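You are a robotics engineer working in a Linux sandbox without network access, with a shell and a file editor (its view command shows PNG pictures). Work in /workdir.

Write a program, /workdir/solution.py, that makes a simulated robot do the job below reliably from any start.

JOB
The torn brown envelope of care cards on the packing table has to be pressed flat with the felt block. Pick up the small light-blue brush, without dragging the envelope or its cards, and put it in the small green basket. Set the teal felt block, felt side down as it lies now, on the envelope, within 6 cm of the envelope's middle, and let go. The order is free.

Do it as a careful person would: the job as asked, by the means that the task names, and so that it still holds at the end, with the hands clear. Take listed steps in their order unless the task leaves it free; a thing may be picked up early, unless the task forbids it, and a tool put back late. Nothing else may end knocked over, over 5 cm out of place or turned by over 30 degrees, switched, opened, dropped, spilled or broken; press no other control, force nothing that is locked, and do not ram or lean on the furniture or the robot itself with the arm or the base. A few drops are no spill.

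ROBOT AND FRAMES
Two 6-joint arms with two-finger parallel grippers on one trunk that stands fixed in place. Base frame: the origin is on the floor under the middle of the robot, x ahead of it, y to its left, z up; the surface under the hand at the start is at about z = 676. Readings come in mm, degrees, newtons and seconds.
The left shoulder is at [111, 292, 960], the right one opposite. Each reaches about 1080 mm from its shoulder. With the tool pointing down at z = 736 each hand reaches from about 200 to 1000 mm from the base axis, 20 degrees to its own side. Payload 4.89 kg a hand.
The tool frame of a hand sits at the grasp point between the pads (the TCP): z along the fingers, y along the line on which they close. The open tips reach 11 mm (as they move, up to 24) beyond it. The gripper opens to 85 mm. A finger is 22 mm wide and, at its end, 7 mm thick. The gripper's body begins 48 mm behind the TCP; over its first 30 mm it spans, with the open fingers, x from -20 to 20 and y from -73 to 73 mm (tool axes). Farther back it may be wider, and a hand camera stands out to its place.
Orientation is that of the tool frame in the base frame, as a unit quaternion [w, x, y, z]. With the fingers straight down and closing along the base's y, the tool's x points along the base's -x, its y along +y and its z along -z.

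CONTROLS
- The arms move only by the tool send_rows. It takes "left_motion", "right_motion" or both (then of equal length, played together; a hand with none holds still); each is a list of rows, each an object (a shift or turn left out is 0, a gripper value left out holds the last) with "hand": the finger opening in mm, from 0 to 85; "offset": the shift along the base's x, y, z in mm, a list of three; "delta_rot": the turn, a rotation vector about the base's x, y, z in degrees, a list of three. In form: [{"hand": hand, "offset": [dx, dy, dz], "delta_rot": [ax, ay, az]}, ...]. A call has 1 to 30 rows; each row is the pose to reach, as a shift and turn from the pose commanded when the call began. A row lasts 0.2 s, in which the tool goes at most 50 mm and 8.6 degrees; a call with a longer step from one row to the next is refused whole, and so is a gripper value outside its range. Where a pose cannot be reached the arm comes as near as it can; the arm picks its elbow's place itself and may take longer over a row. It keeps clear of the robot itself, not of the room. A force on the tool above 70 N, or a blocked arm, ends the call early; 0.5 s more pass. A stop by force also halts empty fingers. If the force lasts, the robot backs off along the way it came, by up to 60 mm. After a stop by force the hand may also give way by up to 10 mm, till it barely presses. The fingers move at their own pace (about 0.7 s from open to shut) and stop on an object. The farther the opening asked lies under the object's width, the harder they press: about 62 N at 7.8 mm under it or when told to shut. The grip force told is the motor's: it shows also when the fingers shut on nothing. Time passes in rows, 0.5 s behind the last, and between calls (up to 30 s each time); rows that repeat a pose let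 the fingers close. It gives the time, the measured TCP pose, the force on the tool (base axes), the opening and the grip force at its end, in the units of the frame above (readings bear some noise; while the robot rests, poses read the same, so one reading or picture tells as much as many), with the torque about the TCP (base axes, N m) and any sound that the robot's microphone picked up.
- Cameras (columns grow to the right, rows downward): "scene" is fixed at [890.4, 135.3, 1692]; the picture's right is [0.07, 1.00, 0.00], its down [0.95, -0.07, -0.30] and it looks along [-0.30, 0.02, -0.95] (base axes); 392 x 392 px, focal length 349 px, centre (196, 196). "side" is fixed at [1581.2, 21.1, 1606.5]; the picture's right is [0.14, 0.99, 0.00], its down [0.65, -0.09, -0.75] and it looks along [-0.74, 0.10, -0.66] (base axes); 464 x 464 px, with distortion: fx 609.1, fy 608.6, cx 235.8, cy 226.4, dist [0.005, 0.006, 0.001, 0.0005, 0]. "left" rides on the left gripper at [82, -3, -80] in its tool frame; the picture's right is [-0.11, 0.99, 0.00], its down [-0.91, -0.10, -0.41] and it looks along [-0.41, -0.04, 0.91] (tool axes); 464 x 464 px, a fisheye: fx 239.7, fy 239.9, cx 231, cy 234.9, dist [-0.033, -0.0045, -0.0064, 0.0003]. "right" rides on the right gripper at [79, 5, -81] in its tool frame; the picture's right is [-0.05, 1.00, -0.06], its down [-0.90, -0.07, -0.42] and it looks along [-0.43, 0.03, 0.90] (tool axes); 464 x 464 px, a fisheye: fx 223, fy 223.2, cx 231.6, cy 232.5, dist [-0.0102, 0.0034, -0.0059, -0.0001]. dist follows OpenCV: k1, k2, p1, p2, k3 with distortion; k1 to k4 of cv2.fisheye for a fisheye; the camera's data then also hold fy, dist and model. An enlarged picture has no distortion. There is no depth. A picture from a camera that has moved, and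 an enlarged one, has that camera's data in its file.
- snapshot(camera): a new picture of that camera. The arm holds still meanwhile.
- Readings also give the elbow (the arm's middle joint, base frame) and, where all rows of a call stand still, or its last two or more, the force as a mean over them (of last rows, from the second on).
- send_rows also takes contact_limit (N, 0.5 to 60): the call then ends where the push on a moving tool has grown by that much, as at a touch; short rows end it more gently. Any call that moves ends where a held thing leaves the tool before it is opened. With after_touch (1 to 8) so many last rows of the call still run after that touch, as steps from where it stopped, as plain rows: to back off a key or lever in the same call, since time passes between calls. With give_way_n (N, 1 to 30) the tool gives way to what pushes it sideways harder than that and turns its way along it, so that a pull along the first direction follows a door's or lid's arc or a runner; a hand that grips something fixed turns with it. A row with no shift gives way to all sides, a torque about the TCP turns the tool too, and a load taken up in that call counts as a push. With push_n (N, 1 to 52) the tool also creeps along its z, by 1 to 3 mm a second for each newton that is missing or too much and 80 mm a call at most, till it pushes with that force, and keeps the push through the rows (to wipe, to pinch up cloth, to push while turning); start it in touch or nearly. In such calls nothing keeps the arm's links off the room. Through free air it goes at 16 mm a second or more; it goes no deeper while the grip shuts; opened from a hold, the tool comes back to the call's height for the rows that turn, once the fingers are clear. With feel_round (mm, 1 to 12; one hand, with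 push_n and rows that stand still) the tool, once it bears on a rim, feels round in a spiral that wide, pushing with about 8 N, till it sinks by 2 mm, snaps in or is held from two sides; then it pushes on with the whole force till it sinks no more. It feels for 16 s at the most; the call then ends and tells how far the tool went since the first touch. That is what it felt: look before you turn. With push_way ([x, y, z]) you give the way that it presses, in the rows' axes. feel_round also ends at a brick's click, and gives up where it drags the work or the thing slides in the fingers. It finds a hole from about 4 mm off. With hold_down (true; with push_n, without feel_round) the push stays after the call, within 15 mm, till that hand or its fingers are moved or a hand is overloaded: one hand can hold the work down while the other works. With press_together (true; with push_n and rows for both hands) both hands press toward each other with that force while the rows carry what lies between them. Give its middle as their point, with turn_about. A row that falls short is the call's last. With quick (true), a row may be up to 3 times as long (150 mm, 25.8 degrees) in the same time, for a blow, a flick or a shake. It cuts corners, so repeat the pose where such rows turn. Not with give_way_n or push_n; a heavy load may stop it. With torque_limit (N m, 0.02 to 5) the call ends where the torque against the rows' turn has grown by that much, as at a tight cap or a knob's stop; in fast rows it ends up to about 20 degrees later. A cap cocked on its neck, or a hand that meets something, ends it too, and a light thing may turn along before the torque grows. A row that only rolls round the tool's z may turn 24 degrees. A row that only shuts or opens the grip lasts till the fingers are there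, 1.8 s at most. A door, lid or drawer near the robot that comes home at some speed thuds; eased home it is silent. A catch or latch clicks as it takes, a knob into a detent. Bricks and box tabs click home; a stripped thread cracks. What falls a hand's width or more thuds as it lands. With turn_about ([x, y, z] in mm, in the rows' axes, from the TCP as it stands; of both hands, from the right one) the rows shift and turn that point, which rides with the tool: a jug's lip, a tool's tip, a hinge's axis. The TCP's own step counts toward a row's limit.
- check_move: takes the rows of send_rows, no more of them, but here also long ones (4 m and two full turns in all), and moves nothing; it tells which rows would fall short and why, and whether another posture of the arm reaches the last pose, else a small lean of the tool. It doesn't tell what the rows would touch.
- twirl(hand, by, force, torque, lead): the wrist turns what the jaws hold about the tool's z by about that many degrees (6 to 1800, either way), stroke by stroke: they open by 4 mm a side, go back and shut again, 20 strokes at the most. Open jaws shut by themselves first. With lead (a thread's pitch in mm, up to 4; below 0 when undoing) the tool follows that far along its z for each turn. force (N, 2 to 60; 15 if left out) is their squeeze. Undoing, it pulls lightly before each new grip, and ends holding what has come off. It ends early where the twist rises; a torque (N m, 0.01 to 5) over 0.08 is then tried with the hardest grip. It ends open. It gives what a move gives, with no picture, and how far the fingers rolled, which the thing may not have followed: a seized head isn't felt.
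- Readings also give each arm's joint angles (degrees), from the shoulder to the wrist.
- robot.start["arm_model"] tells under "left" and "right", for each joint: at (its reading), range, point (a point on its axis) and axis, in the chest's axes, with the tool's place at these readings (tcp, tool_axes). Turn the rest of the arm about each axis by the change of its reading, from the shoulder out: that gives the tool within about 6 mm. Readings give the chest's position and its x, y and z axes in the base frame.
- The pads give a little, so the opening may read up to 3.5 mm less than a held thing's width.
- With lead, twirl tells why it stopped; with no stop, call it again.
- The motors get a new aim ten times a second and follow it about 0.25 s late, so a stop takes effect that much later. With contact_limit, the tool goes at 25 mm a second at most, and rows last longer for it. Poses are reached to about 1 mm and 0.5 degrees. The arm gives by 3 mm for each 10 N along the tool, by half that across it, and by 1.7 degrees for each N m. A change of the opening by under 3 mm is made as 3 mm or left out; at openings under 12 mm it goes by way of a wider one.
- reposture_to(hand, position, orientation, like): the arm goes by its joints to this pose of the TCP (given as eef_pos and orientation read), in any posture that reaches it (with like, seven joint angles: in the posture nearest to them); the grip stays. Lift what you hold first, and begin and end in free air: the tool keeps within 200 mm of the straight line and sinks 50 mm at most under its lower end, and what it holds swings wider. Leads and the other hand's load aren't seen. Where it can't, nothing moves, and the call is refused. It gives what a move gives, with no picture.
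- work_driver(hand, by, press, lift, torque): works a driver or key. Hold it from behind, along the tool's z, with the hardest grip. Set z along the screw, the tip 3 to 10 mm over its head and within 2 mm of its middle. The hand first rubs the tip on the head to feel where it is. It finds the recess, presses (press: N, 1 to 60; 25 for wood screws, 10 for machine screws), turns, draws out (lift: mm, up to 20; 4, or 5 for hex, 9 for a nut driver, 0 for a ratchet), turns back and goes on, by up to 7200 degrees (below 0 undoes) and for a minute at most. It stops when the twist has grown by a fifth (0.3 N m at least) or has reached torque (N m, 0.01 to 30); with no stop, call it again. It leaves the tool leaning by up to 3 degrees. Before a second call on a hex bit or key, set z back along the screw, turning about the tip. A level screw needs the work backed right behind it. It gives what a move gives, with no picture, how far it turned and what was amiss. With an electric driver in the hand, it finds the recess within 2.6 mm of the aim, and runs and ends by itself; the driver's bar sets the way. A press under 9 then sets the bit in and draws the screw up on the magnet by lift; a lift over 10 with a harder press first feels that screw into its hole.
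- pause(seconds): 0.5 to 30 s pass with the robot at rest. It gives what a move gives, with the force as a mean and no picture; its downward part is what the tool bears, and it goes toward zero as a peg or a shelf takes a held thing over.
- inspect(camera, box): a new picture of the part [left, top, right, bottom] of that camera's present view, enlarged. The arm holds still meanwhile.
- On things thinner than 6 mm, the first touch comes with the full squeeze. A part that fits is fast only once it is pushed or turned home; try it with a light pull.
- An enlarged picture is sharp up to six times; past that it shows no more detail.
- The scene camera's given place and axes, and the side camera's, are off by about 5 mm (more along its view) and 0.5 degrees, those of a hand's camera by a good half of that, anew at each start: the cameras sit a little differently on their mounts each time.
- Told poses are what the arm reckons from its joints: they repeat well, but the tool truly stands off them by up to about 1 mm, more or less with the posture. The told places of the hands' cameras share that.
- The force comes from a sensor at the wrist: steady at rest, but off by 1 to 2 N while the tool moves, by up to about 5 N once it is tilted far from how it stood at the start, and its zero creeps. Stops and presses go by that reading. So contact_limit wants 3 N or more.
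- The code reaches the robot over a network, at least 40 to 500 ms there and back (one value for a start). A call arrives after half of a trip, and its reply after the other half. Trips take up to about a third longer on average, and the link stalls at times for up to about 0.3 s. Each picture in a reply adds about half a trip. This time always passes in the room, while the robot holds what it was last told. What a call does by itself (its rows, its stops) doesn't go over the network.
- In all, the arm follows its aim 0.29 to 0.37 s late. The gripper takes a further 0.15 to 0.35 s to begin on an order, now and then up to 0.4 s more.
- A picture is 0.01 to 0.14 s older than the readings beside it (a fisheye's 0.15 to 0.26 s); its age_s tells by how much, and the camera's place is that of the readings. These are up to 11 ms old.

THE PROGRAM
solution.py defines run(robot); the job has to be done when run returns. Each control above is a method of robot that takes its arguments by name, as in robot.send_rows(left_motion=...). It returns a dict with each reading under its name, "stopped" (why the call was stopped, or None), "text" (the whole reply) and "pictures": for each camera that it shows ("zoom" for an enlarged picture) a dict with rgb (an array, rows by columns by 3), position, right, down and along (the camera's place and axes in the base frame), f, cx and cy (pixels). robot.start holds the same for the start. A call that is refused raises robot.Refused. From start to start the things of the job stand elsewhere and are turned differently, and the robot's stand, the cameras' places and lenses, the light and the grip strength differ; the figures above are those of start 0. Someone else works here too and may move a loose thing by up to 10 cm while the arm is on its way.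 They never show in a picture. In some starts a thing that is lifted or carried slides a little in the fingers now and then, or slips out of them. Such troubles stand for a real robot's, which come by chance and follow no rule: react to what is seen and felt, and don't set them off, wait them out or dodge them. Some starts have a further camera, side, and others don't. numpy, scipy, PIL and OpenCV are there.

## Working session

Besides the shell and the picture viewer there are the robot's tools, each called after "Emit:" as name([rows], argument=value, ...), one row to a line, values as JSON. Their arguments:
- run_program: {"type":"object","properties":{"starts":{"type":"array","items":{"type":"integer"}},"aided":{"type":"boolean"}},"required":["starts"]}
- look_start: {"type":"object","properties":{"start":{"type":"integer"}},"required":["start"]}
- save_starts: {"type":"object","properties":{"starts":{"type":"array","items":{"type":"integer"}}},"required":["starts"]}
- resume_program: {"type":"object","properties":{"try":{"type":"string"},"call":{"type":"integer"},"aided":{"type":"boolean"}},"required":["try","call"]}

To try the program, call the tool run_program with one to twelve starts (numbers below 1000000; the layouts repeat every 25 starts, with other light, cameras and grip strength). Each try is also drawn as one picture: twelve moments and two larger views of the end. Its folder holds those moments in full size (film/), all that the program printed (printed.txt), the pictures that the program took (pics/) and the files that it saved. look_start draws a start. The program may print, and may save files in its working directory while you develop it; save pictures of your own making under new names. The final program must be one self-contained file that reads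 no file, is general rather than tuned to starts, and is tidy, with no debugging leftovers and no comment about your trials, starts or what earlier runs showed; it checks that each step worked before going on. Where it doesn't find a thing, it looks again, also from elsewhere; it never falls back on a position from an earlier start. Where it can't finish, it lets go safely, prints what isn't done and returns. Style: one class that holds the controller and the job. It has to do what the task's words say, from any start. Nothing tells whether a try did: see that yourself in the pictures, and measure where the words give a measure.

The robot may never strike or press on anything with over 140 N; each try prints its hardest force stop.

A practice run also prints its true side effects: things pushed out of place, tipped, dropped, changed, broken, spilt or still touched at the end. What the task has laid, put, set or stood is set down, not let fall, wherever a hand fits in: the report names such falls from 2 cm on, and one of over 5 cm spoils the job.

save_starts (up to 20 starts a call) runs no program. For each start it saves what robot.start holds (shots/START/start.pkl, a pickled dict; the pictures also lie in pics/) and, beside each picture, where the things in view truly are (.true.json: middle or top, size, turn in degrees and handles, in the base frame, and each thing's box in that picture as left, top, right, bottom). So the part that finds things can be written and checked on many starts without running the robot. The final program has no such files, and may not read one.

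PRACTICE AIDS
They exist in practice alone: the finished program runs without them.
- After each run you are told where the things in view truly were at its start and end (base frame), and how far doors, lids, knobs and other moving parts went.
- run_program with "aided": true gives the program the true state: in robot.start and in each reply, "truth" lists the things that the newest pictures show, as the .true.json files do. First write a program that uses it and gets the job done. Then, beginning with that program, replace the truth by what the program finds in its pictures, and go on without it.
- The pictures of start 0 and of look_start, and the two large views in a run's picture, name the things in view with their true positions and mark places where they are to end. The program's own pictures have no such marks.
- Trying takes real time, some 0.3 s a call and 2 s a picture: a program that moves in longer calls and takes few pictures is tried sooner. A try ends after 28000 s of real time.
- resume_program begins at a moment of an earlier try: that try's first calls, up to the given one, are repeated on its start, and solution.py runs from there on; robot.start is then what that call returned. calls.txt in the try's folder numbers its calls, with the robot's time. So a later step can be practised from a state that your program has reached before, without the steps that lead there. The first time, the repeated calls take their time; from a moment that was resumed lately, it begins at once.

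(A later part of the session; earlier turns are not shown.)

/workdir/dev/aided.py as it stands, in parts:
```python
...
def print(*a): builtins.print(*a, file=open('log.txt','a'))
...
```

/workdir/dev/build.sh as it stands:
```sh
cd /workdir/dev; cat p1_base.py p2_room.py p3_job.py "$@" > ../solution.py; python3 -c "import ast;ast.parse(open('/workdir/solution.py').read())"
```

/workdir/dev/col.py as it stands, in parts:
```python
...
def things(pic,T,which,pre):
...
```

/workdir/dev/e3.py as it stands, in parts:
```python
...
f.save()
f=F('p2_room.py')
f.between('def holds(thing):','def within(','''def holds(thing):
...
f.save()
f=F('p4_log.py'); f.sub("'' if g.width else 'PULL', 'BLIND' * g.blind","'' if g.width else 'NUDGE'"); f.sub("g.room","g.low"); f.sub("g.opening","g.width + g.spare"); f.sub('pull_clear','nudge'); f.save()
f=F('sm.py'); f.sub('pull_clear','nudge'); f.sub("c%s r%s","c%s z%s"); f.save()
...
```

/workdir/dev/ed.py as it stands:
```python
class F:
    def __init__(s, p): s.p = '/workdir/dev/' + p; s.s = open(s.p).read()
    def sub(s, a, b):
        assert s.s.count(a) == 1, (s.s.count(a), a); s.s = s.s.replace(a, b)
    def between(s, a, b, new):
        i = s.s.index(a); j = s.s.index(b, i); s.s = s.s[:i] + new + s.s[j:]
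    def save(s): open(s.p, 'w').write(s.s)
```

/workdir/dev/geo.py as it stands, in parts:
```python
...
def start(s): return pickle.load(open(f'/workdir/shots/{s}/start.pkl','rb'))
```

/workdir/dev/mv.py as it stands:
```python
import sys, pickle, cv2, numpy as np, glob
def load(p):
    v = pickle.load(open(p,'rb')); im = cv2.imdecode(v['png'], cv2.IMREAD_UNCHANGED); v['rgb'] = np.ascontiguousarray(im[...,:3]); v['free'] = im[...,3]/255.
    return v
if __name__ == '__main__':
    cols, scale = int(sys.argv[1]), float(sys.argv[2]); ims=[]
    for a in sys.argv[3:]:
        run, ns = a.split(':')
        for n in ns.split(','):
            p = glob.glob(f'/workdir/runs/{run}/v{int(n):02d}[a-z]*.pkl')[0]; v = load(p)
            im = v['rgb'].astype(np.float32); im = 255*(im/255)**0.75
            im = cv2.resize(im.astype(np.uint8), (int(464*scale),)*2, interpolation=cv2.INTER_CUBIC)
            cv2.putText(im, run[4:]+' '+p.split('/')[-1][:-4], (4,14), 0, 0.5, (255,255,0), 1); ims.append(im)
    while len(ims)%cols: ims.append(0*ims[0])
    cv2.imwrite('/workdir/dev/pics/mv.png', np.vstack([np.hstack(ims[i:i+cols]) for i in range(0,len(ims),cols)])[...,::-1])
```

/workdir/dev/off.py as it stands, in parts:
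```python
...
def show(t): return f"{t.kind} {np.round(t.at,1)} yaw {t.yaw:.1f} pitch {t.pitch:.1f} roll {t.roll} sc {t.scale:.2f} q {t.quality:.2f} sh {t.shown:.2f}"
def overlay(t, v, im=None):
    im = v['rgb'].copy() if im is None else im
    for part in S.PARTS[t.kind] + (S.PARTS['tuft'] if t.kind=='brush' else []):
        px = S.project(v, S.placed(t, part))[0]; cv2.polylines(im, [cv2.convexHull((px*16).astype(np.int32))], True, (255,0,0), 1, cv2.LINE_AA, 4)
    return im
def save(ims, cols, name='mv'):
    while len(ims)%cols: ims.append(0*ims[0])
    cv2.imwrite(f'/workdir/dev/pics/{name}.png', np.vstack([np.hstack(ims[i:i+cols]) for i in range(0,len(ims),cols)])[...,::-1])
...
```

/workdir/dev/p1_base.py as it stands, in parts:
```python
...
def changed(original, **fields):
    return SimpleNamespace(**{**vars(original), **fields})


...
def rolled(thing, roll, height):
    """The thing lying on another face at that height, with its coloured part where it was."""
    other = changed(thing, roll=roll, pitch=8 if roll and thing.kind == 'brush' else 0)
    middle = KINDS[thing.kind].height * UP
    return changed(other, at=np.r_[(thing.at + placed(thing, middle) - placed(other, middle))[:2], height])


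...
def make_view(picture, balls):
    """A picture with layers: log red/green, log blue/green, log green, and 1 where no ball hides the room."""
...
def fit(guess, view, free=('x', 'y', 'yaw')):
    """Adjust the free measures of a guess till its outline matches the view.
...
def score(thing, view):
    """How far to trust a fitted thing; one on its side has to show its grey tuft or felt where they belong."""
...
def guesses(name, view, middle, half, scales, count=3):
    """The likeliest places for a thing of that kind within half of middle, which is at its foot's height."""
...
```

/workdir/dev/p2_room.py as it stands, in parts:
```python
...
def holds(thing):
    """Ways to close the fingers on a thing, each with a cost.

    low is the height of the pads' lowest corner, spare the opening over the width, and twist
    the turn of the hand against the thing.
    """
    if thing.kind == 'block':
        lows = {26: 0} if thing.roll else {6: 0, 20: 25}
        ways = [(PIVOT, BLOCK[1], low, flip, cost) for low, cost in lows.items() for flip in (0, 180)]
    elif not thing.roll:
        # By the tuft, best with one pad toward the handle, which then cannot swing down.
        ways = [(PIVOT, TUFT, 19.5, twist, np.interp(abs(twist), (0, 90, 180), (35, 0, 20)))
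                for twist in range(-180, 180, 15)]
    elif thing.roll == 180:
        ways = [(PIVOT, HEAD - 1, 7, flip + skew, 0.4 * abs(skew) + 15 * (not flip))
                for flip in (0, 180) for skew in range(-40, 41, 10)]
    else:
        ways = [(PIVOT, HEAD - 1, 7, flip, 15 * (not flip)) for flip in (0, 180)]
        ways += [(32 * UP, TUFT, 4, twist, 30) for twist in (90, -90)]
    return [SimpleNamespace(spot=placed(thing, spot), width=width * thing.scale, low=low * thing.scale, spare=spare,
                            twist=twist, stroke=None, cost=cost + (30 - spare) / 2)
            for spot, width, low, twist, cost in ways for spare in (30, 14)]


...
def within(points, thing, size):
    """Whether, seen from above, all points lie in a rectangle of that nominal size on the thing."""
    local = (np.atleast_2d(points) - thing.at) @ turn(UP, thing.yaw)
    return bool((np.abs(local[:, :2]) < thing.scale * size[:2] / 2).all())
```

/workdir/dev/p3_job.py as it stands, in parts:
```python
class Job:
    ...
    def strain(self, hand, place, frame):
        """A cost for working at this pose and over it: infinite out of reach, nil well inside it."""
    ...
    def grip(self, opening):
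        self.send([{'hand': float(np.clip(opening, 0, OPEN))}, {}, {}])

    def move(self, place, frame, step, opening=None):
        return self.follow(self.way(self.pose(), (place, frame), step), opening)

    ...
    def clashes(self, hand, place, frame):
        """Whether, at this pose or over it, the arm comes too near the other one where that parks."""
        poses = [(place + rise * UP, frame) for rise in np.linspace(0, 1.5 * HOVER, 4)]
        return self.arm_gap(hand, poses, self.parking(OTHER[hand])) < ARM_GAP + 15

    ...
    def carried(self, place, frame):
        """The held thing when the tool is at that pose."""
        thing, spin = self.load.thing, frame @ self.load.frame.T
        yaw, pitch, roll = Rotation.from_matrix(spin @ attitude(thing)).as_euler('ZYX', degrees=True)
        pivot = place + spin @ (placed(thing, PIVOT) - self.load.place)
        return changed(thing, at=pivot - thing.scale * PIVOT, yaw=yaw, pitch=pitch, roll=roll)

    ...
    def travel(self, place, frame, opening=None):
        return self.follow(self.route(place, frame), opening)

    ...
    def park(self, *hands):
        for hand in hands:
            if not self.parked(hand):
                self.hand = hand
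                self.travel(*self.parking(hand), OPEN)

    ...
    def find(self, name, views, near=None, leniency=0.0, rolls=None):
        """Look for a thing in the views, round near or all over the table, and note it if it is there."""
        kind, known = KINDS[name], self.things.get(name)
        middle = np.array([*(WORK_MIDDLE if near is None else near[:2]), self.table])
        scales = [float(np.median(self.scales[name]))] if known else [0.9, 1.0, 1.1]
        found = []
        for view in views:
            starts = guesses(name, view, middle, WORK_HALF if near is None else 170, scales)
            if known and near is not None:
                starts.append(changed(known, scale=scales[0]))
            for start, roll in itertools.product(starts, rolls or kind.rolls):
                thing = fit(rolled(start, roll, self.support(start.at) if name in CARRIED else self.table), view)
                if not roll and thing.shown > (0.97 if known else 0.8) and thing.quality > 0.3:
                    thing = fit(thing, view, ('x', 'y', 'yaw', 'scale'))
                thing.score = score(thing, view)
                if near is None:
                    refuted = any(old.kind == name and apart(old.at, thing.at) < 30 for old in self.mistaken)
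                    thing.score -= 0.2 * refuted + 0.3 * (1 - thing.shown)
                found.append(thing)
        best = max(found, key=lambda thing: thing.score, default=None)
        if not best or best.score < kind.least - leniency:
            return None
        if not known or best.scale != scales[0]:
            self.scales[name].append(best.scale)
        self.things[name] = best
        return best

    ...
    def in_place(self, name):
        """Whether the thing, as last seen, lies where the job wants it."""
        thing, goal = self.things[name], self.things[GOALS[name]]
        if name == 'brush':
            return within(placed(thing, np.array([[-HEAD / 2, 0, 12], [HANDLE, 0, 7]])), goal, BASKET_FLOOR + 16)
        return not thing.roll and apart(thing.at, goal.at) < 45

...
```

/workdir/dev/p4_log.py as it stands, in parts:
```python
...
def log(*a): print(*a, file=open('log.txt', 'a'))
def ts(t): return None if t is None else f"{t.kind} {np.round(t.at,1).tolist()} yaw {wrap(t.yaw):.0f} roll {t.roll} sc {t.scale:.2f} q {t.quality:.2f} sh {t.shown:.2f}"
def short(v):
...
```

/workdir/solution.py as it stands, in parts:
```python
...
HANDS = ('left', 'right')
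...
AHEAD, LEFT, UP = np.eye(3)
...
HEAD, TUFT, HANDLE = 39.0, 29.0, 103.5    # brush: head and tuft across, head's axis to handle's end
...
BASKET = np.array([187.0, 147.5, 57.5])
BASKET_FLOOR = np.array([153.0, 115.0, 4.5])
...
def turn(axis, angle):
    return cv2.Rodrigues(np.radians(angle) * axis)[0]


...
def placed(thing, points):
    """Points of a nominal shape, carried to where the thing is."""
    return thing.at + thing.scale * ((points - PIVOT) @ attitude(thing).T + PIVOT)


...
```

Emit:
run_program(starts=[400,401,402,403,404,405,406,407,408,409,410,411])

```text
start 400: the program ran to its end; ended at 150 s after 73 calls; force stops 0; side effects: none; picture: runs/023_start400/film.png
truly, at the start (base frame, mm): small blue brush middle [940.0, 125.0, 694.0], turned 21.0 degrees; small green basket top [594.0, -54.0, 680.0], turned 92.0 degrees; teal felt block middle [494.0, 358.0, 692.0], turned -68.0 degrees; torn brown envelope middle [890.0, 172.0, 678.0]; bare quilted pillow middle [712.0, 546.0, 722.0]; small green basket middle [594.0, -54.0, 703.0], turned 92.0 degrees
truly, at the end (base frame, mm): small blue brush middle [599.0, -51.0, 698.0], turned 60.0 degrees; small green basket top [595.0, -54.0, 680.0], turned 92.0 degrees; teal felt block middle [896.0, 173.0, 695.0], turned -86.0 degrees; torn brown envelope middle [890.0, 172.0, 677.0]; lint roller middle [428.0, -507.0, 698.0], turned 32.0 degrees; clear tape roll middle [644.0, -490.0, 698.0], turned 60.0 degrees
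truly, parts that move: tape roller turns from 0 (shut) to 360 (open) degrees: -0 at the start, -0 to -0 on the way, -0 at the end; tape drum turns from 0 (shut) to 360 (open) degrees: -0 at the start, -0 to -0 on the way, -0 at the end
The block slipped out of the fingers.
The block slipped out of the fingers.
Done: the brush in the basket.
Done: the felt block on the envelope.

start 401: the program ran to its end; ended at 116 s after 49 calls; force stops 0; side effects: none; picture: runs/023_start401/film.png
truly, at the start (base frame, mm): small blue brush middle [956.0, 74.0, 714.0], turned 18.0 degrees; small green basket top [592.0, -90.0, 701.0], turned 89.0 degrees; teal felt block middle [478.0, 375.0, 713.0], turned -80.0 degrees; torn brown envelope middle [907.0, 126.0, 698.0]; small green basket middle [592.0, -90.0, 725.0], turned 89.0 degrees; bare quilted pillow middle [744.0, 519.0, 744.0]
truly, at the end (base frame, mm): small blue brush middle [601.0, -103.0, 718.0], turned -61.0 degrees; small green basket top [592.0, -90.0, 701.0], turned 89.0 degrees; teal felt block middle [916.0, 133.0, 716.0], turned -76.0 degrees; torn brown envelope middle [907.0, 126.0, 698.0]; lint roller middle [373.0, -524.0, 723.0], turned 47.0 degrees
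truly, parts that move: tape roller turns from 0 (shut) to 360 (open) degrees: -0 at the start, -0 to -0 on the way, 0 at the end; tape drum turns from 0 (shut) to 360 (open) degrees: -0 at the start, -0 to -0 on the way, 0 at the end
Done: the brush in the basket.
Done: the felt block on the envelope.

start 402: the program ran to its end; ended at 117 s after 47 calls; force stops 0; side effects: none; picture: runs/023_start402/film.png
truly, at the start (base frame, mm): small blue brush middle [954.0, 106.0, 714.0], turned 23.0 degrees; small green basket top [603.0, -85.0, 701.0], turned 93.0 degrees; teal felt block middle [450.0, 72.0, 713.0], turned 0.0 degrees; torn brown envelope middle [902.0, 154.0, 698.0]; bare quilted pillow middle [710.0, 533.0, 744.0]; small green basket middle [603.0, -85.0, 724.0], turned 93.0 degrees; care card middle [917.0, 167.0, 699.0], its own corners [[996.0, 130.0, 698.0], [979.0, 229.0, 698.0], [839.0, 204.0, 698.0], [856.0, 106.0, 697.0]], 100% lying open; care card middle [923.0, 169.0, 698.0], its own corners [[1001.0, 130.0, 698.0], [986.0, 229.0, 697.0], [845.0, 208.0, 697.0], [860.0, 109.0, 697.0]], 100% lying open; care card middle [925.0, 171.0, 698.0], its own corners [[1001.0, 129.0, 696.0], [991.0, 229.0, 696.0], [849.0, 214.0, 696.0], [860.0, 114.0, 696.0]], 100% lying open; lint roller middle [467.0, -481.0, 722.0], turned 72.0 degrees; clear tape roll middle [639.0, -534.0, 718.0], turned 45.0 degrees; quilted pillow middle [1068.0, -253.0, 746.0]
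truly, at the end (base frame, mm): small blue brush middle [607.0, -93.0, 718.0], turned -56.0 degrees; small green basket top [603.0, -85.0, 701.0], turned 93.0 degrees; teal felt block middle [906.0, 157.0, 716.0], turned 19.0 degrees; torn brown envelope middle [901.0, 154.0, 697.0]; lint roller middle [467.0, -481.0, 722.0], turned 72.0 degrees
truly, parts that move: tape roller turns from 0 (shut) to 360 (open) degrees: -0 at the start, -0 to -0 on the way, 0 at the end; tape drum turns from 0 (shut) to 360 (open) degrees: -0 at the start, -0 to -0 on the way, 0 at the end
Done: the brush in the basket.
Done: the felt block on the envelope.

start 403: the program ran to its end; ended at 151 s after 61 calls; force stops 0; side effects: none; picture: runs/023_start403/film.png
truly, at the start (base frame, mm): small blue brush middle [1049.0, 39.0, 695.0], turned 17.0 degrees; small green basket top [694.0, -112.0, 684.0], turned 88.0 degrees; teal felt block middle [594.0, 102.0, 696.0], turned 93.0 degrees; torn brown envelope middle [1003.0, 90.0, 681.0]; small green basket middle [694.0, -112.0, 706.0], turned 88.0 degrees; bare quilted pillow middle [854.0, 474.0, 725.0]
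truly, at the end (base frame, mm): small blue brush middle [701.0, -133.0, 699.0], turned -58.0 degrees; small green basket top [694.0, -113.0, 684.0], turned 88.0 degrees; teal felt block middle [1010.0, 91.0, 700.0], turned 150.0 degrees; torn brown envelope middle [1003.0, 90.0, 681.0]; lint roller middle [473.0, -562.0, 704.0], turned 70.0 degrees
truly, parts that move: tape roller turns from 0 (shut) to 360 (open) degrees: -0 at the start, -0 to -0 on the way, -0 at the end; tape drum turns from 0 (shut) to 360 (open) degrees: -0 at the start, -0 to -0 on the way, -0 at the end
The block slipped out of the fingers.
Done: the brush in the basket.
Done: the felt block on the envelope.

start 404: the program ran to its end; ended at 107 s after 48 calls; force stops 0; side effects: none; picture: runs/023_start404/film.png
truly, at the start (base frame, mm): small blue brush middle [996.0, 84.0, 784.0], turned 22.0 degrees; small green basket top [612.0, -122.0, 770.0], turned 93.0 degrees; teal felt block middle [484.0, 207.0, 782.0], turned -111.0 degrees; torn brown envelope middle [940.0, 137.0, 767.0]; small green basket middle [612.0, -122.0, 796.0], turned 93.0 degrees; bare quilted pillow middle [733.0, 553.0, 817.0]
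truly, at the end (base frame, mm): small blue brush middle [617.0, -127.0, 788.0], turned -57.0 degrees; small green basket top [612.0, -122.0, 770.0], turned 93.0 degrees; teal felt block middle [939.0, 143.0, 785.0], turned -26.0 degrees; torn brown envelope middle [940.0, 137.0, 766.0]; lint roller middle [398.0, -574.0, 792.0], turned 95.0 degrees
truly, parts that move: tape roller turns from 0 (shut) to 360 (open) degrees: 0 at the start, 0 to 0 on the way, 0 at the end; tape drum turns from 0 (shut) to 360 (open) degrees: 0 at the start, 0 to 0 on the way, 0 at the end
Done: the brush in the basket.
Done: the felt block on the envelope.

start 405: the program ran to its end; ended at 132 s after 50 calls; force stops 0; side effects: none; picture: runs/023_start405/film.png
truly, at the start (base frame, mm): small blue brush middle [968.0, -70.0, 719.0], turned 19.0 degrees; small green basket top [602.0, -237.0, 705.0], turned 89.0 degrees; teal felt block middle [755.0, 73.0, 719.0], turned -44.0 degrees; torn brown envelope middle [919.0, -18.0, 702.0]; small green basket middle [602.0, -237.0, 729.0], turned 89.0 degrees; bare quilted pillow middle [754.0, 378.0, 748.0]
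truly, at the end (base frame, mm): small blue brush middle [619.0, -277.0, 741.0], turned -104.0 degrees; small green basket top [602.0, -238.0, 705.0], turned 89.0 degrees; teal felt block middle [923.0, -21.0, 721.0], turned -1.0 degrees; torn brown envelope middle [919.0, -18.0, 702.0]; small green basket middle [602.0, -238.0, 729.0], turned 89.0 degrees; bare quilted pillow middle [754.0, 378.0, 748.0]
truly, parts that move: tape roller turns from 0 (shut) to 360 (open) degrees: 0 at the start, 0 to 0 on the way, 0 at the end; tape drum turns from 0 (shut) to 360 (open) degrees: 0 at the start, 0 to 0 on the way, 0 at the end
The brush slipped out of the fingers.
Trouble with the brush: the brush is out of reach
Trouble with the brush: the brush is out of reach
Trouble with the brush: the brush is out of reach
Not done: the brush in the basket.
Done: the felt block on the envelope.

start 406: the program ran to its end; ended at 111 s after 48 calls; force stops 0; side effects: none; picture: runs/023_start406/film.png
truly, at the start (base frame, mm): small blue brush middle [921.0, 74.0, 772.0], turned 23.0 degrees; small green basket top [544.0, -131.0, 758.0], turned 93.0 degrees; teal felt block middle [584.0, 200.0, 772.0], turned 111.0 degrees; torn brown envelope middle [864.0, 125.0, 755.0]; small green basket middle [544.0, -131.0, 782.0], turned 93.0 degrees; bare quilted pillow middle [659.0, 533.0, 804.0]
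truly, at the end (base frame, mm): small blue brush middle [545.0, -142.0, 776.0], turned -58.0 degrees; small green basket top [544.0, -131.0, 758.0], turned 93.0 degrees; teal felt block middle [872.0, 123.0, 776.0], turned 109.0 degrees; torn brown envelope middle [864.0, 125.0, 754.0]; small green basket middle [544.0, -131.0, 782.0], turned 93.0 degrees; bare quilted pillow middle [659.0, 533.0, 804.0]
truly, parts that move: tape roller turns from 0 (shut) to 360 (open) degrees: 0 at the start, 0 to 0 on the way, 0 at the end; tape drum turns from 0 (shut) to 360 (open) degrees: 0 at the start, 0 to 0 on the way, 0 at the end
Done: the brush in the basket.
Done: the felt block on the envelope.

start 407: the program ran to its end; ended at 113 s after 48 calls; force stops 0; side effects: none; picture: runs/023_start407/film.png
truly, at the start (base frame, mm): small blue brush middle [972.0, -28.0, 757.0], turned 14.0 degrees; small green basket top [569.0, -172.0, 743.0], turned 84.0 degrees; teal felt block middle [701.0, 14.0, 757.0], turned 92.0 degrees; torn brown envelope middle [925.0, 31.0, 740.0]; small green basket middle [569.0, -172.0, 769.0], turned 84.0 degrees
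truly, at the end (base frame, mm): small blue brush middle [570.0, -131.0, 756.0], turned 29.0 degrees; small green basket top [569.0, -172.0, 743.0], turned 84.0 degrees; teal felt block middle [930.0, 27.0, 760.0], turned 40.0 degrees; torn brown envelope middle [924.0, 31.0, 740.0]; small green basket middle [569.0, -172.0, 769.0], turned 84.0 degrees; lint roller middle [322.0, -575.0, 766.0], turned 73.0 degrees
truly, parts that move: tape roller turns from 0 (shut) to 360 (open) degrees: 0 at the start, 0 to 0 on the way, 0 at the end; tape drum turns from 0 (shut) to 360 (open) degrees: 0 at the start, 0 to 0 on the way, 0 at the end
The brush slipped out of the fingers.
Done: the brush in the basket.
Done: the felt block on the envelope.

start 408: the program ran to its end; ended at 115 s after 48 calls; force stops 0; side effects: none; picture: runs/023_start408/film.png
truly, at the start (base frame, mm): small blue brush middle [873.0, 6.0, 715.0], turned 16.0 degrees; small green basket top [507.0, -144.0, 702.0], turned 87.0 degrees; teal felt block middle [437.0, 255.0, 714.0], turned 35.0 degrees; torn brown envelope middle [828.0, 59.0, 700.0]; small green basket middle [507.0, -144.0, 726.0], turned 87.0 degrees; bare quilted pillow middle [681.0, 454.0, 745.0]; quilted pillow middle [947.0, -360.0, 748.0]; care card middle [845.0, 71.0, 701.0], its own corners [[918.0, 25.0, 700.0], [912.0, 124.0, 700.0], [771.0, 116.0, 700.0], [777.0, 17.0, 699.0]], 100% lying open; care card middle [850.0, 72.0, 700.0], its own corners [[923.0, 25.0, 700.0], [919.0, 124.0, 699.0], [778.0, 119.0, 699.0], [782.0, 19.0, 699.0]], 100% lying open; care card middle [853.0, 74.0, 700.0], its own corners [[923.0, 24.0, 698.0], [924.0, 123.0, 698.0], [783.0, 124.0, 698.0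], [782.0, 25.0, 698.0]], 100% lying open; clear pillow bag middle [975.0, -383.0, 746.0]
truly, at the end (base frame, mm): small blue brush middle [512.0, -133.0, 720.0], turned 56.0 degrees; small green basket top [507.0, -143.0, 702.0], turned 87.0 degrees; teal felt block middle [830.0, 53.0, 717.0], turned -4.0 degrees; torn brown envelope middle [828.0, 59.0, 699.0]; bare quilted pillow middle [681.0, 454.0, 745.0]; small green basket middle [507.0, -143.0, 726.0], turned 87.0 degrees; lint roller middle [346.0, -561.0, 723.0], turned 106.0 degrees
truly, parts that move: tape roller turns from 0 (shut) to 360 (open) degrees: -0 at the start, -0 to -0 on the way, -0 at the end; tape drum turns from 0 (shut) to 360 (open) degrees: -0 at the start, -0 to -0 on the way, -0 at the end
Done: the brush in the basket.
Done: the felt block on the envelope.

start 409: the program ran to its end; ended at 121 s after 47 calls; force stops 0; side effects: none; picture: runs/023_start409/film.png
truly, at the start (base frame, mm): small blue brush middle [957.0, -8.0, 791.0], turned 21.0 degrees; small green basket top [565.0, -207.0, 775.0], turned 91.0 degrees; teal felt block middle [644.0, 33.0, 788.0], turned -83.0 degrees; torn brown envelope middle [901.0, 46.0, 772.0]; small green basket middle [565.0, -207.0, 801.0], turned 91.0 degrees
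truly, at the end (base frame, mm): small blue brush middle [564.0, -216.0, 796.0], turned -58.0 degrees; small green basket top [565.0, -207.0, 775.0], turned 91.0 degrees; teal felt block middle [905.0, 50.0, 792.0], turned -43.0 degrees; torn brown envelope middle [905.0, 50.0, 772.0]; small green basket middle [565.0, -207.0, 801.0], turned 91.0 degrees; bare quilted pillow middle [703.0, 471.0, 824.0]
truly, parts that move: tape roller turns from 0 (shut) to 360 (open) degrees: -0 at the start, -0 to -0 on the way, -0 at the end; tape drum turns from 0 (shut) to 360 (open) degrees: -0 at the start, -0 to -0 on the way, -0 at the end
Done: the brush in the basket.
Done: the felt block on the envelope.

start 410: the program ran to its end; ended at 115 s after 48 calls; force stops 0; side effects: none; picture: runs/023_start410/film.png
truly, at the start (base frame, mm): small blue brush middle [945.0, 7.0, 701.0], turned 23.0 degrees; small green basket top [596.0, -184.0, 687.0], turned 93.0 degrees; teal felt block middle [449.0, 233.0, 700.0], turned 93.0 degrees; torn brown envelope middle [893.0, 54.0, 685.0]; small green basket middle [596.0, -184.0, 710.0], turned 93.0 degrees; bare quilted pillow middle [701.0, 433.0, 730.0]
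truly, at the end (base frame, mm): small blue brush middle [599.0, -196.0, 705.0], turned -57.0 degrees; small green basket top [596.0, -184.0, 687.0], turned 93.0 degrees; teal felt block middle [894.0, 58.0, 703.0], turned 5.0 degrees; torn brown envelope middle [893.0, 54.0, 684.0]; bare quilted pillow middle [701.0, 433.0, 730.0]; small green basket middle [596.0, -184.0, 710.0], turned 93.0 degrees; lint roller middle [467.0, -606.0, 708.0], turned 84.0 degrees
truly, parts that move: tape roller turns from 0 (shut) to 360 (open) degrees: -0 at the start, -0 to -0 on the way, -0 at the end; tape drum turns from 0 (shut) to 360 (open) degrees: -0 at the start, -0 to -0 on the way, -0 at the end
Done: the brush in the basket.
Done: the felt block on the envelope.

start 411: the program ran to its end; ended at 109 s after 48 calls; force stops 0; side effects: none; picture: runs/023_start411/film.png
truly, at the start (base frame, mm): small blue brush middle [896.0, 33.0, 765.0], turned 20.0 degrees; small green basket top [509.0, -155.0, 752.0], turned 90.0 degrees; teal felt block middle [464.0, 4.0, 766.0], turned -143.0 degrees; torn brown envelope middle [843.0, 87.0, 749.0]; small green basket middle [509.0, -155.0, 776.0], turned 90.0 degrees; bare quilted pillow middle [655.0, 506.0, 799.0]
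truly, at the end (base frame, mm): small blue brush middle [512.0, -167.0, 769.0], turned -55.0 degrees; small green basket top [509.0, -155.0, 752.0], turned 90.0 degrees; teal felt block middle [845.0, 85.0, 770.0], turned -116.0 degrees; torn brown envelope middle [843.0, 87.0, 748.0]; bare quilted pillow middle [655.0, 506.0, 799.0]; small green basket middle [509.0, -155.0, 776.0], turned 90.0 degrees
truly, parts that move: tape roller turns from 0 (shut) to 360 (open) degrees: 0 at the start, 0 to 0 on the way, 0 at the end; tape drum turns from 0 (shut) to 360 (open) degrees: 0 at the start, 0 to 0 on the way, 0 at the end
Done: the brush in the basket.
Done: the felt block on the envelope.
```

View /workdir/runs/023_start405/film.png

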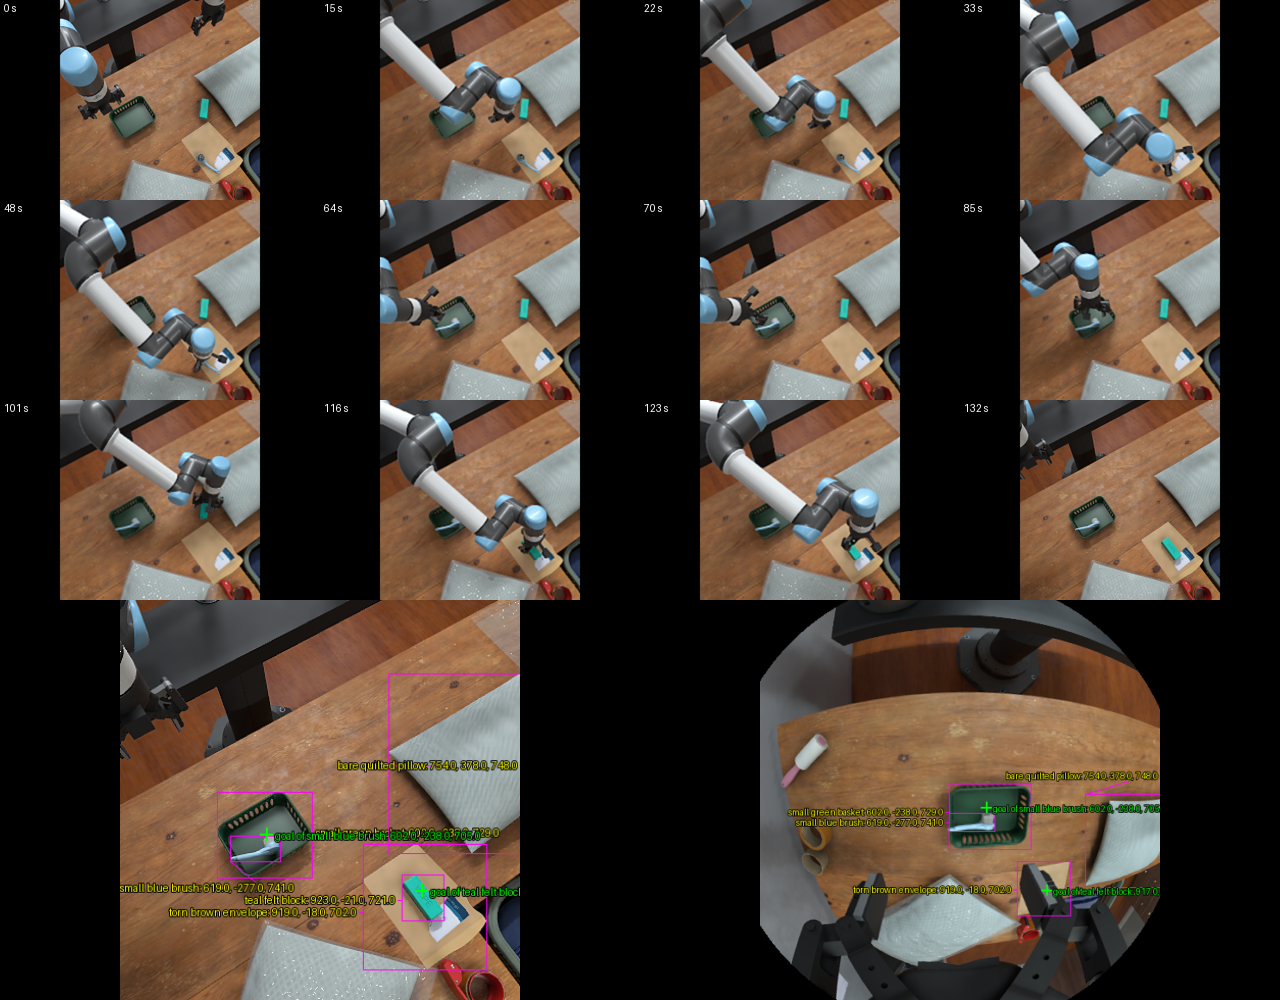

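```bash
cd /workdir/runs/023_start405; cat calls.txt | tr '\n' ';'; ls pics | grep png | tr '\n' ' '; ls film; ls ../023_start407/pics | grep png | tr '\n' ' '; cat ../023_start409/calls.txt | tr '\n' ';'
```

```text
1 3.4 s inspect;2 3.9 s inspect;3 9.4 s send_rows;4 14.0 s send_rows;5 14.4 s snapshot;6 14.8 s snapshot;7 22.4 s send_rows;8 23.9 s send_rows;9 26.6 s send_rows;10 27.9 s check_move;11 32.8 s send_rows;12 33.1 s snapshot;13 37.3 s send_rows;14 37.6 s snapshot;15 41.5 s send_rows;16 45.5 s send_rows;17 45.8 s snapshot;18 48.4 s send_rows;19 51.6 s send_rows;20 57.0 s send_rows;21 57.2 s snapshot;22 59.7 s send_rows;23 61.6 s send_rows;24 64.5 s send_rows;25 66.6 s send_rows;26 66.9 s snapshot;27 70.0 s check_move;28 75.0 s send_rows;29 75.3 s snapshot;30 85.5 s send_rows;31 85.7 s snapshot;32 89.6 s check_move;33 94.0 s send_rows;34 94.4 s snapshot;35 97.3 s send_rows;36 101.2 s send_rows;37 101.5 s snapshot;38 104.0 s send_rows;39 106.3 s send_rows;40 109.0 s send_rows;41 109.3 s snapshot;42 111.6 s send_rows;43 115.5 s send_rows;44 117.5 s send_rows;45 121.2 s send_rows;46 123.3 s send_rows;47 123.6 s snapshot;48 130.9 s send_rows;49 131.2 s inspect;50 131.7 s inspect;000_left.png 000_right.png 000_scene.png 000_side.png 001_zoom.png 002_zoom.png 006_right.png 007_right.png 016_right.png 019_right.png 023_right.png 029_right.png 035_right.png 040_right.png 043_right.png 047_right.png 051_right.png 056_right.png 064_right.png 067_zoom.png 068_zoom.png 00_0s.png
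01_15s.png
02_22s.png
03_33s.png
04_48s.png
05_64s.png
06_70s.png
07_85s.png
08_101s.png
09_116s.png
10_123s.png
11_132s.png
000_left.png 000_right.png 000_scene.png 000_side.png 001_zoom.png 002_zoom.png 007_right.png 008_right.png 016_right.png 020_right.png 026_right.png 034_right.png 038_right.png 042_right.png 047_right.png 058_right.png 061_zoom.png 062_zoom.png 063_zoom.png 064_zoom.png 1 3.5 s inspect;2 4.1 s inspect;3 9.4 s send_rows;4 14.1 s send_rows;5 14.5 s snapshot;6 15.1 s snapshot;7 22.8 s send_rows;8 24.4 s send_rows;9 27.2 s send_rows;10 28.5 s check_move;11 34.4 s send_rows;12 34.7 s snapshot;13 38.5 s send_rows;14 42.5 s send_rows;15 42.9 s snapshot;16 45.8 s send_rows;17 49.1 s send_rows;18 53.2 s send_rows;19 53.5 s snapshot;20 55.8 s send_rows;21 62.8 s send_rows;22 64.9 s send_rows;23 66.9 s send_rows;24 70.6 s send_rows;25 72.8 s send_rows;26 73.2 s snapshot;27 75.2 s check_move;28 79.0 s send_rows;29 79.4 s snapshot;30 83.3 s send_rows;31 87.3 s send_rows;32 87.7 s snapshot;33 90.9 s send_rows;34 93.6 s send_rows;35 96.8 s send_rows;36 97.2 s snapshot;37 99.5 s send_rows;38 103.8 s send_rows;39 106.0 s send_rows;40 109.8 s send_rows;41 111.9 s send_rows;42 112.2 s snapshot;43 118.3 s send_rows;44 118.7 s inspect;45 119.2 s inspect;46 120.2 s inspect;47 120.8 s inspect;
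```

```bash
cd /workdir/dev; cat ../runs/023_start405/pics/040_right.json; cat > t.py <<'E'
from off import *
import json, p1_base
exec(open('p2_room.py').read(), p1_base.__dict__)
def pv(run,n):
    p=glob.glob(f'/workdir/runs/{run}/pics/{n:03d}_*.png')[0]; d=json.load(open(p[:-4]+'.json'))
    d={k:(np.array(v) if isinstance(v,list) else v) for k,v in d.items()}; d['rgb']=cv2.imread(p)[...,::-1].copy(); return S.make_view(d,())
ims=[]
for n in (40,43,47):
    v=pv('023_start405',n); R=[];L=[]
    for g in S.guesses('brush',v,np.array([610,-250,701.]),170,[.97]):
        for roll in (0,180,100,-100):
            t=S.fit(S.rolled(g,roll,705),v); R.append((S.score(t,v),t))
            l=S.fit(S.changed(t,pitch=-25),v,('x','y','yaw','pitch')); L.append((S.score(l,v),l))
    for X in (R,L):
        sc,t=max(X,key=lambda x:x[0]); print(n,round(sc,2),show(t)); ims.append(overlay(t,v))
save(ims[0::2]+ims[1::2],3)
E
python3 t.py
```

```text
{"position": [528.9, -228.9, 918.9], "right": [0.149, 0.9879, 0.0409], "down": [0.9209, -0.1537, 0.3583], "along": [0.3603, -0.0158, -0.9327], "f": 249.4, "cx": 222.8, "cy": 235.1, "fy": 249.6, "dist": [-0.0397, 0.0002, -0.0012, -0.001], "model": "fisheye", "age_s": 0.209}40 0.61 brush [ 645.6 -237.9  705. ] yaw 278.5 pitch 8.0 roll -100 sc 0.97 q 0.66 sh 1.00
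40 0.64 brush [ 653.4 -248.   705. ] yaw 250.1 pitch -33.8 roll 0 sc 0.97 q 0.64 sh 1.00
43 0.53 brush [ 638.7 -258.1  705. ] yaw 252.7 pitch 8.0 roll -100 sc 0.97 q 0.70 sh 1.00
43 0.64 brush [ 641.3 -246.   705. ] yaw 261.1 pitch -30.2 roll -100 sc 0.97 q 0.69 sh 1.00
47 0.26 brush [ 549.3 -291.4  705. ] yaw 37.8 pitch 0.0 roll 0 sc 0.97 q 0.56 sh 0.22
47 0.34 brush [ 608.4 -240.4  705. ] yaw 58.2 pitch -20.6 roll -100 sc 0.97 q 0.60 sh 0.41
```

View /workdir/dev/pics/mv.png

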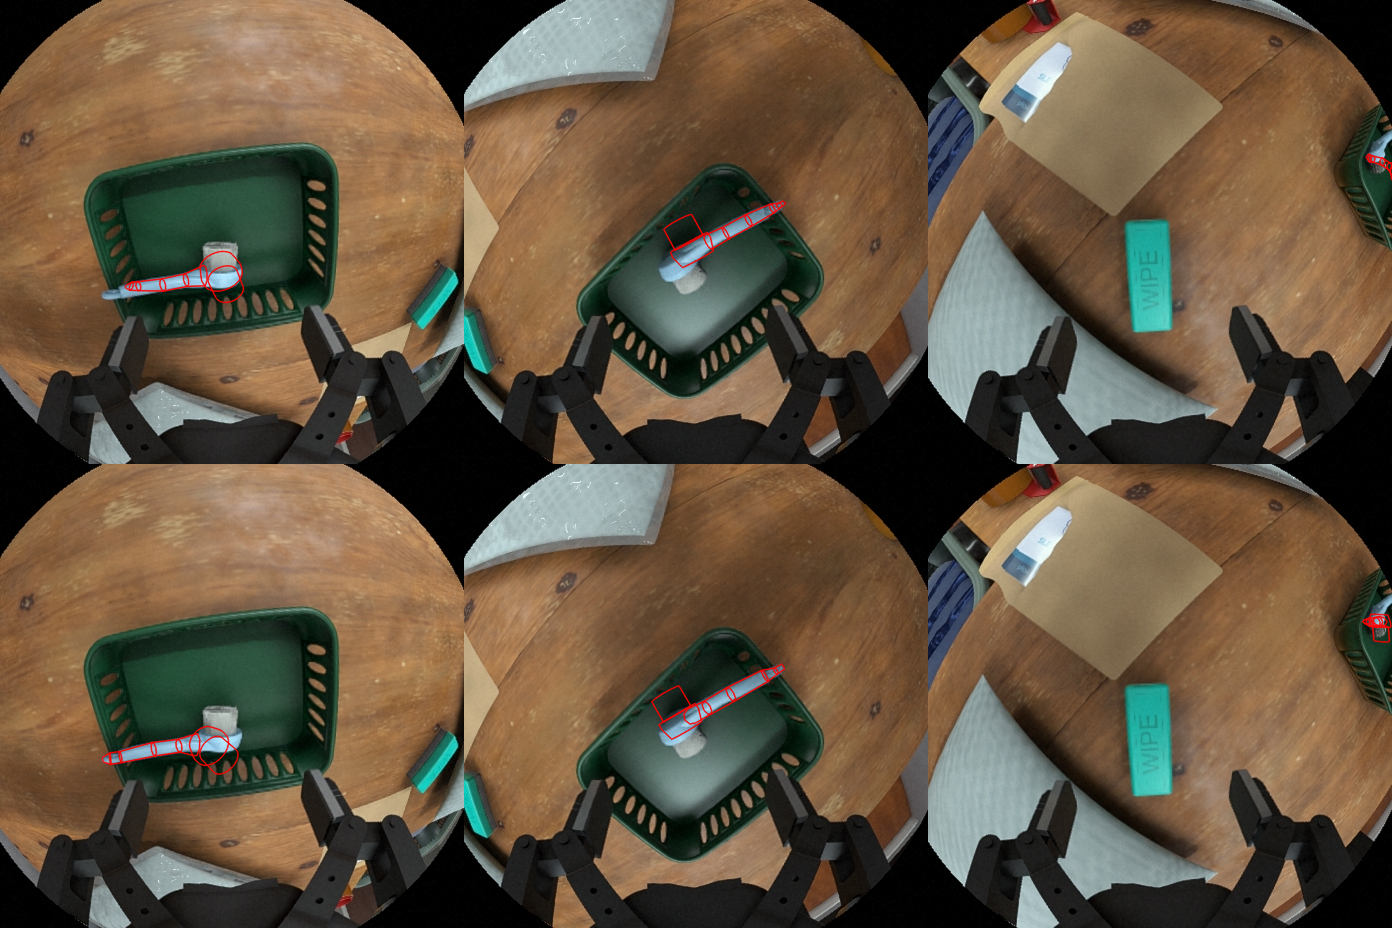

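```bash
cd /workdir/dev; cp ../solution.py sol_023.py; cat > e.py <<'E'
from ed import F
f=F('p2_room.py')
f.sub("""    elif not thing.roll:
        # By the tuft""","""    elif thing.pitch < -12:
        # A brush with its handle propped up is taken by the neck, which is round.
        ways = [(np.array([x, -5, 8.5]), 12, 16, flip, 0.3 * (x - 40)) for x in (40, 52) for flip in (0, 180)]
    elif not thing.roll:
        # By the tuft""")
f.s=f.s.rstrip('\n')+'''


def ends_inside(brush, basket):
    """Whether the brush's head, and whether the end of its handle, is inside the basket's wall."""
    return [within(end, basket, BASKET_FLOOR + 16) for end in placed(brush, np.array([[0, 0, 12], [HANDLE, 0, 7]]))]


'''
f.save()
f=F('p3_job.py')
f.sub("""                if not roll and thing.shown > (0.97""","""                if name == 'brush' and ends_inside(thing, self.things['basket']) == [True, False]:
                    thing = fit(changed(thing, pitch=-28), view, ('x', 'y', 'yaw', 'pitch'))
                elif not roll and thing.shown > (0.97""")
f.sub("return within(placed(thing, np.array([[-HEAD / 2, 0, 12], [HANDLE, 0, 7]])), goal, BASKET_FLOOR + 16)","return all(ends_inside(thing, goal))")
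f.save()
f=F('p4_log.py'); f.sub('sh {t.shown:.2f}"','sh {t.shown:.2f} p {t.pitch:.0f}"'); f.save()
E
python3 e.py; tail -c 200 p2_room.py | cat -A | tail -5
cat > p9_sab.py <<'E'


# ======== stress test (not part of the final program): drop the brush with its handle over the rim
class Sab(Dev):
    drops = 1
    def put(s, name):
        if name != 'brush' or not s.drops: return super().put(name)
        rng = np.random.default_rng(int(s.robot.start['pictures']['scene']['rgb'].sum()) % 100000)
        s.drops -= 1
        b = s.things['basket']; place, frame = s.pose(); t = s.carried(place, frame); opts = []
        for k in range(40):
            yaw = rng.uniform(0, 360); ax = turn(UP, yaw)[:, 0]; loc = np.abs(turn(UP, yaw - b.yaw)[:2, 0])
            rim = (BASKET[:2] / 2 * b.scale / loc).min()
            at = b.at + (min(rim, 100) - rng.uniform(55, 85)) * ax + rng.uniform(-20, 20) * np.cross(UP, ax); at[2] = s.table + rng.uniform(75, 120)
            spin = turn(UP, yaw - t.yaw); pose = (at + spin @ (place - t.at), spin @ frame)
            opts.append((s.strain(s.hand, *pose) + 1e4 * s.clashes(s.hand, pose[0] - 80 * UP, pose[1]) + rng.uniform(0, 20), pose))
        pose = min(opts, key=lambda o: o[0])[1]
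        s.travel(pose[0] + 50 * UP, pose[1]); s.move(*pose, 15); log('SAB drop rim'); s.grip(s.load.width + 10); s.grip(s.load.squeezed); return False
    def shift(s, name):
        if name == 'block': raise KeyboardInterrupt
        super().shift(name)
def run(robot):
    j = Sab(robot)
    try: j.run()
    except KeyboardInterrupt: j.park(*HANDS); print(j.done)
E
sh build.sh p4_log.py p9_sab.py
```

```text
brush's head, and whether the end of its handle, is inside the basket's wall."""$
    return [within(end, basket, BASKET_FLOOR + 16) for end in placed(brush, np.array([[0, 0, 12], [HANDLE, 0, 7]]))]$
$
$
```

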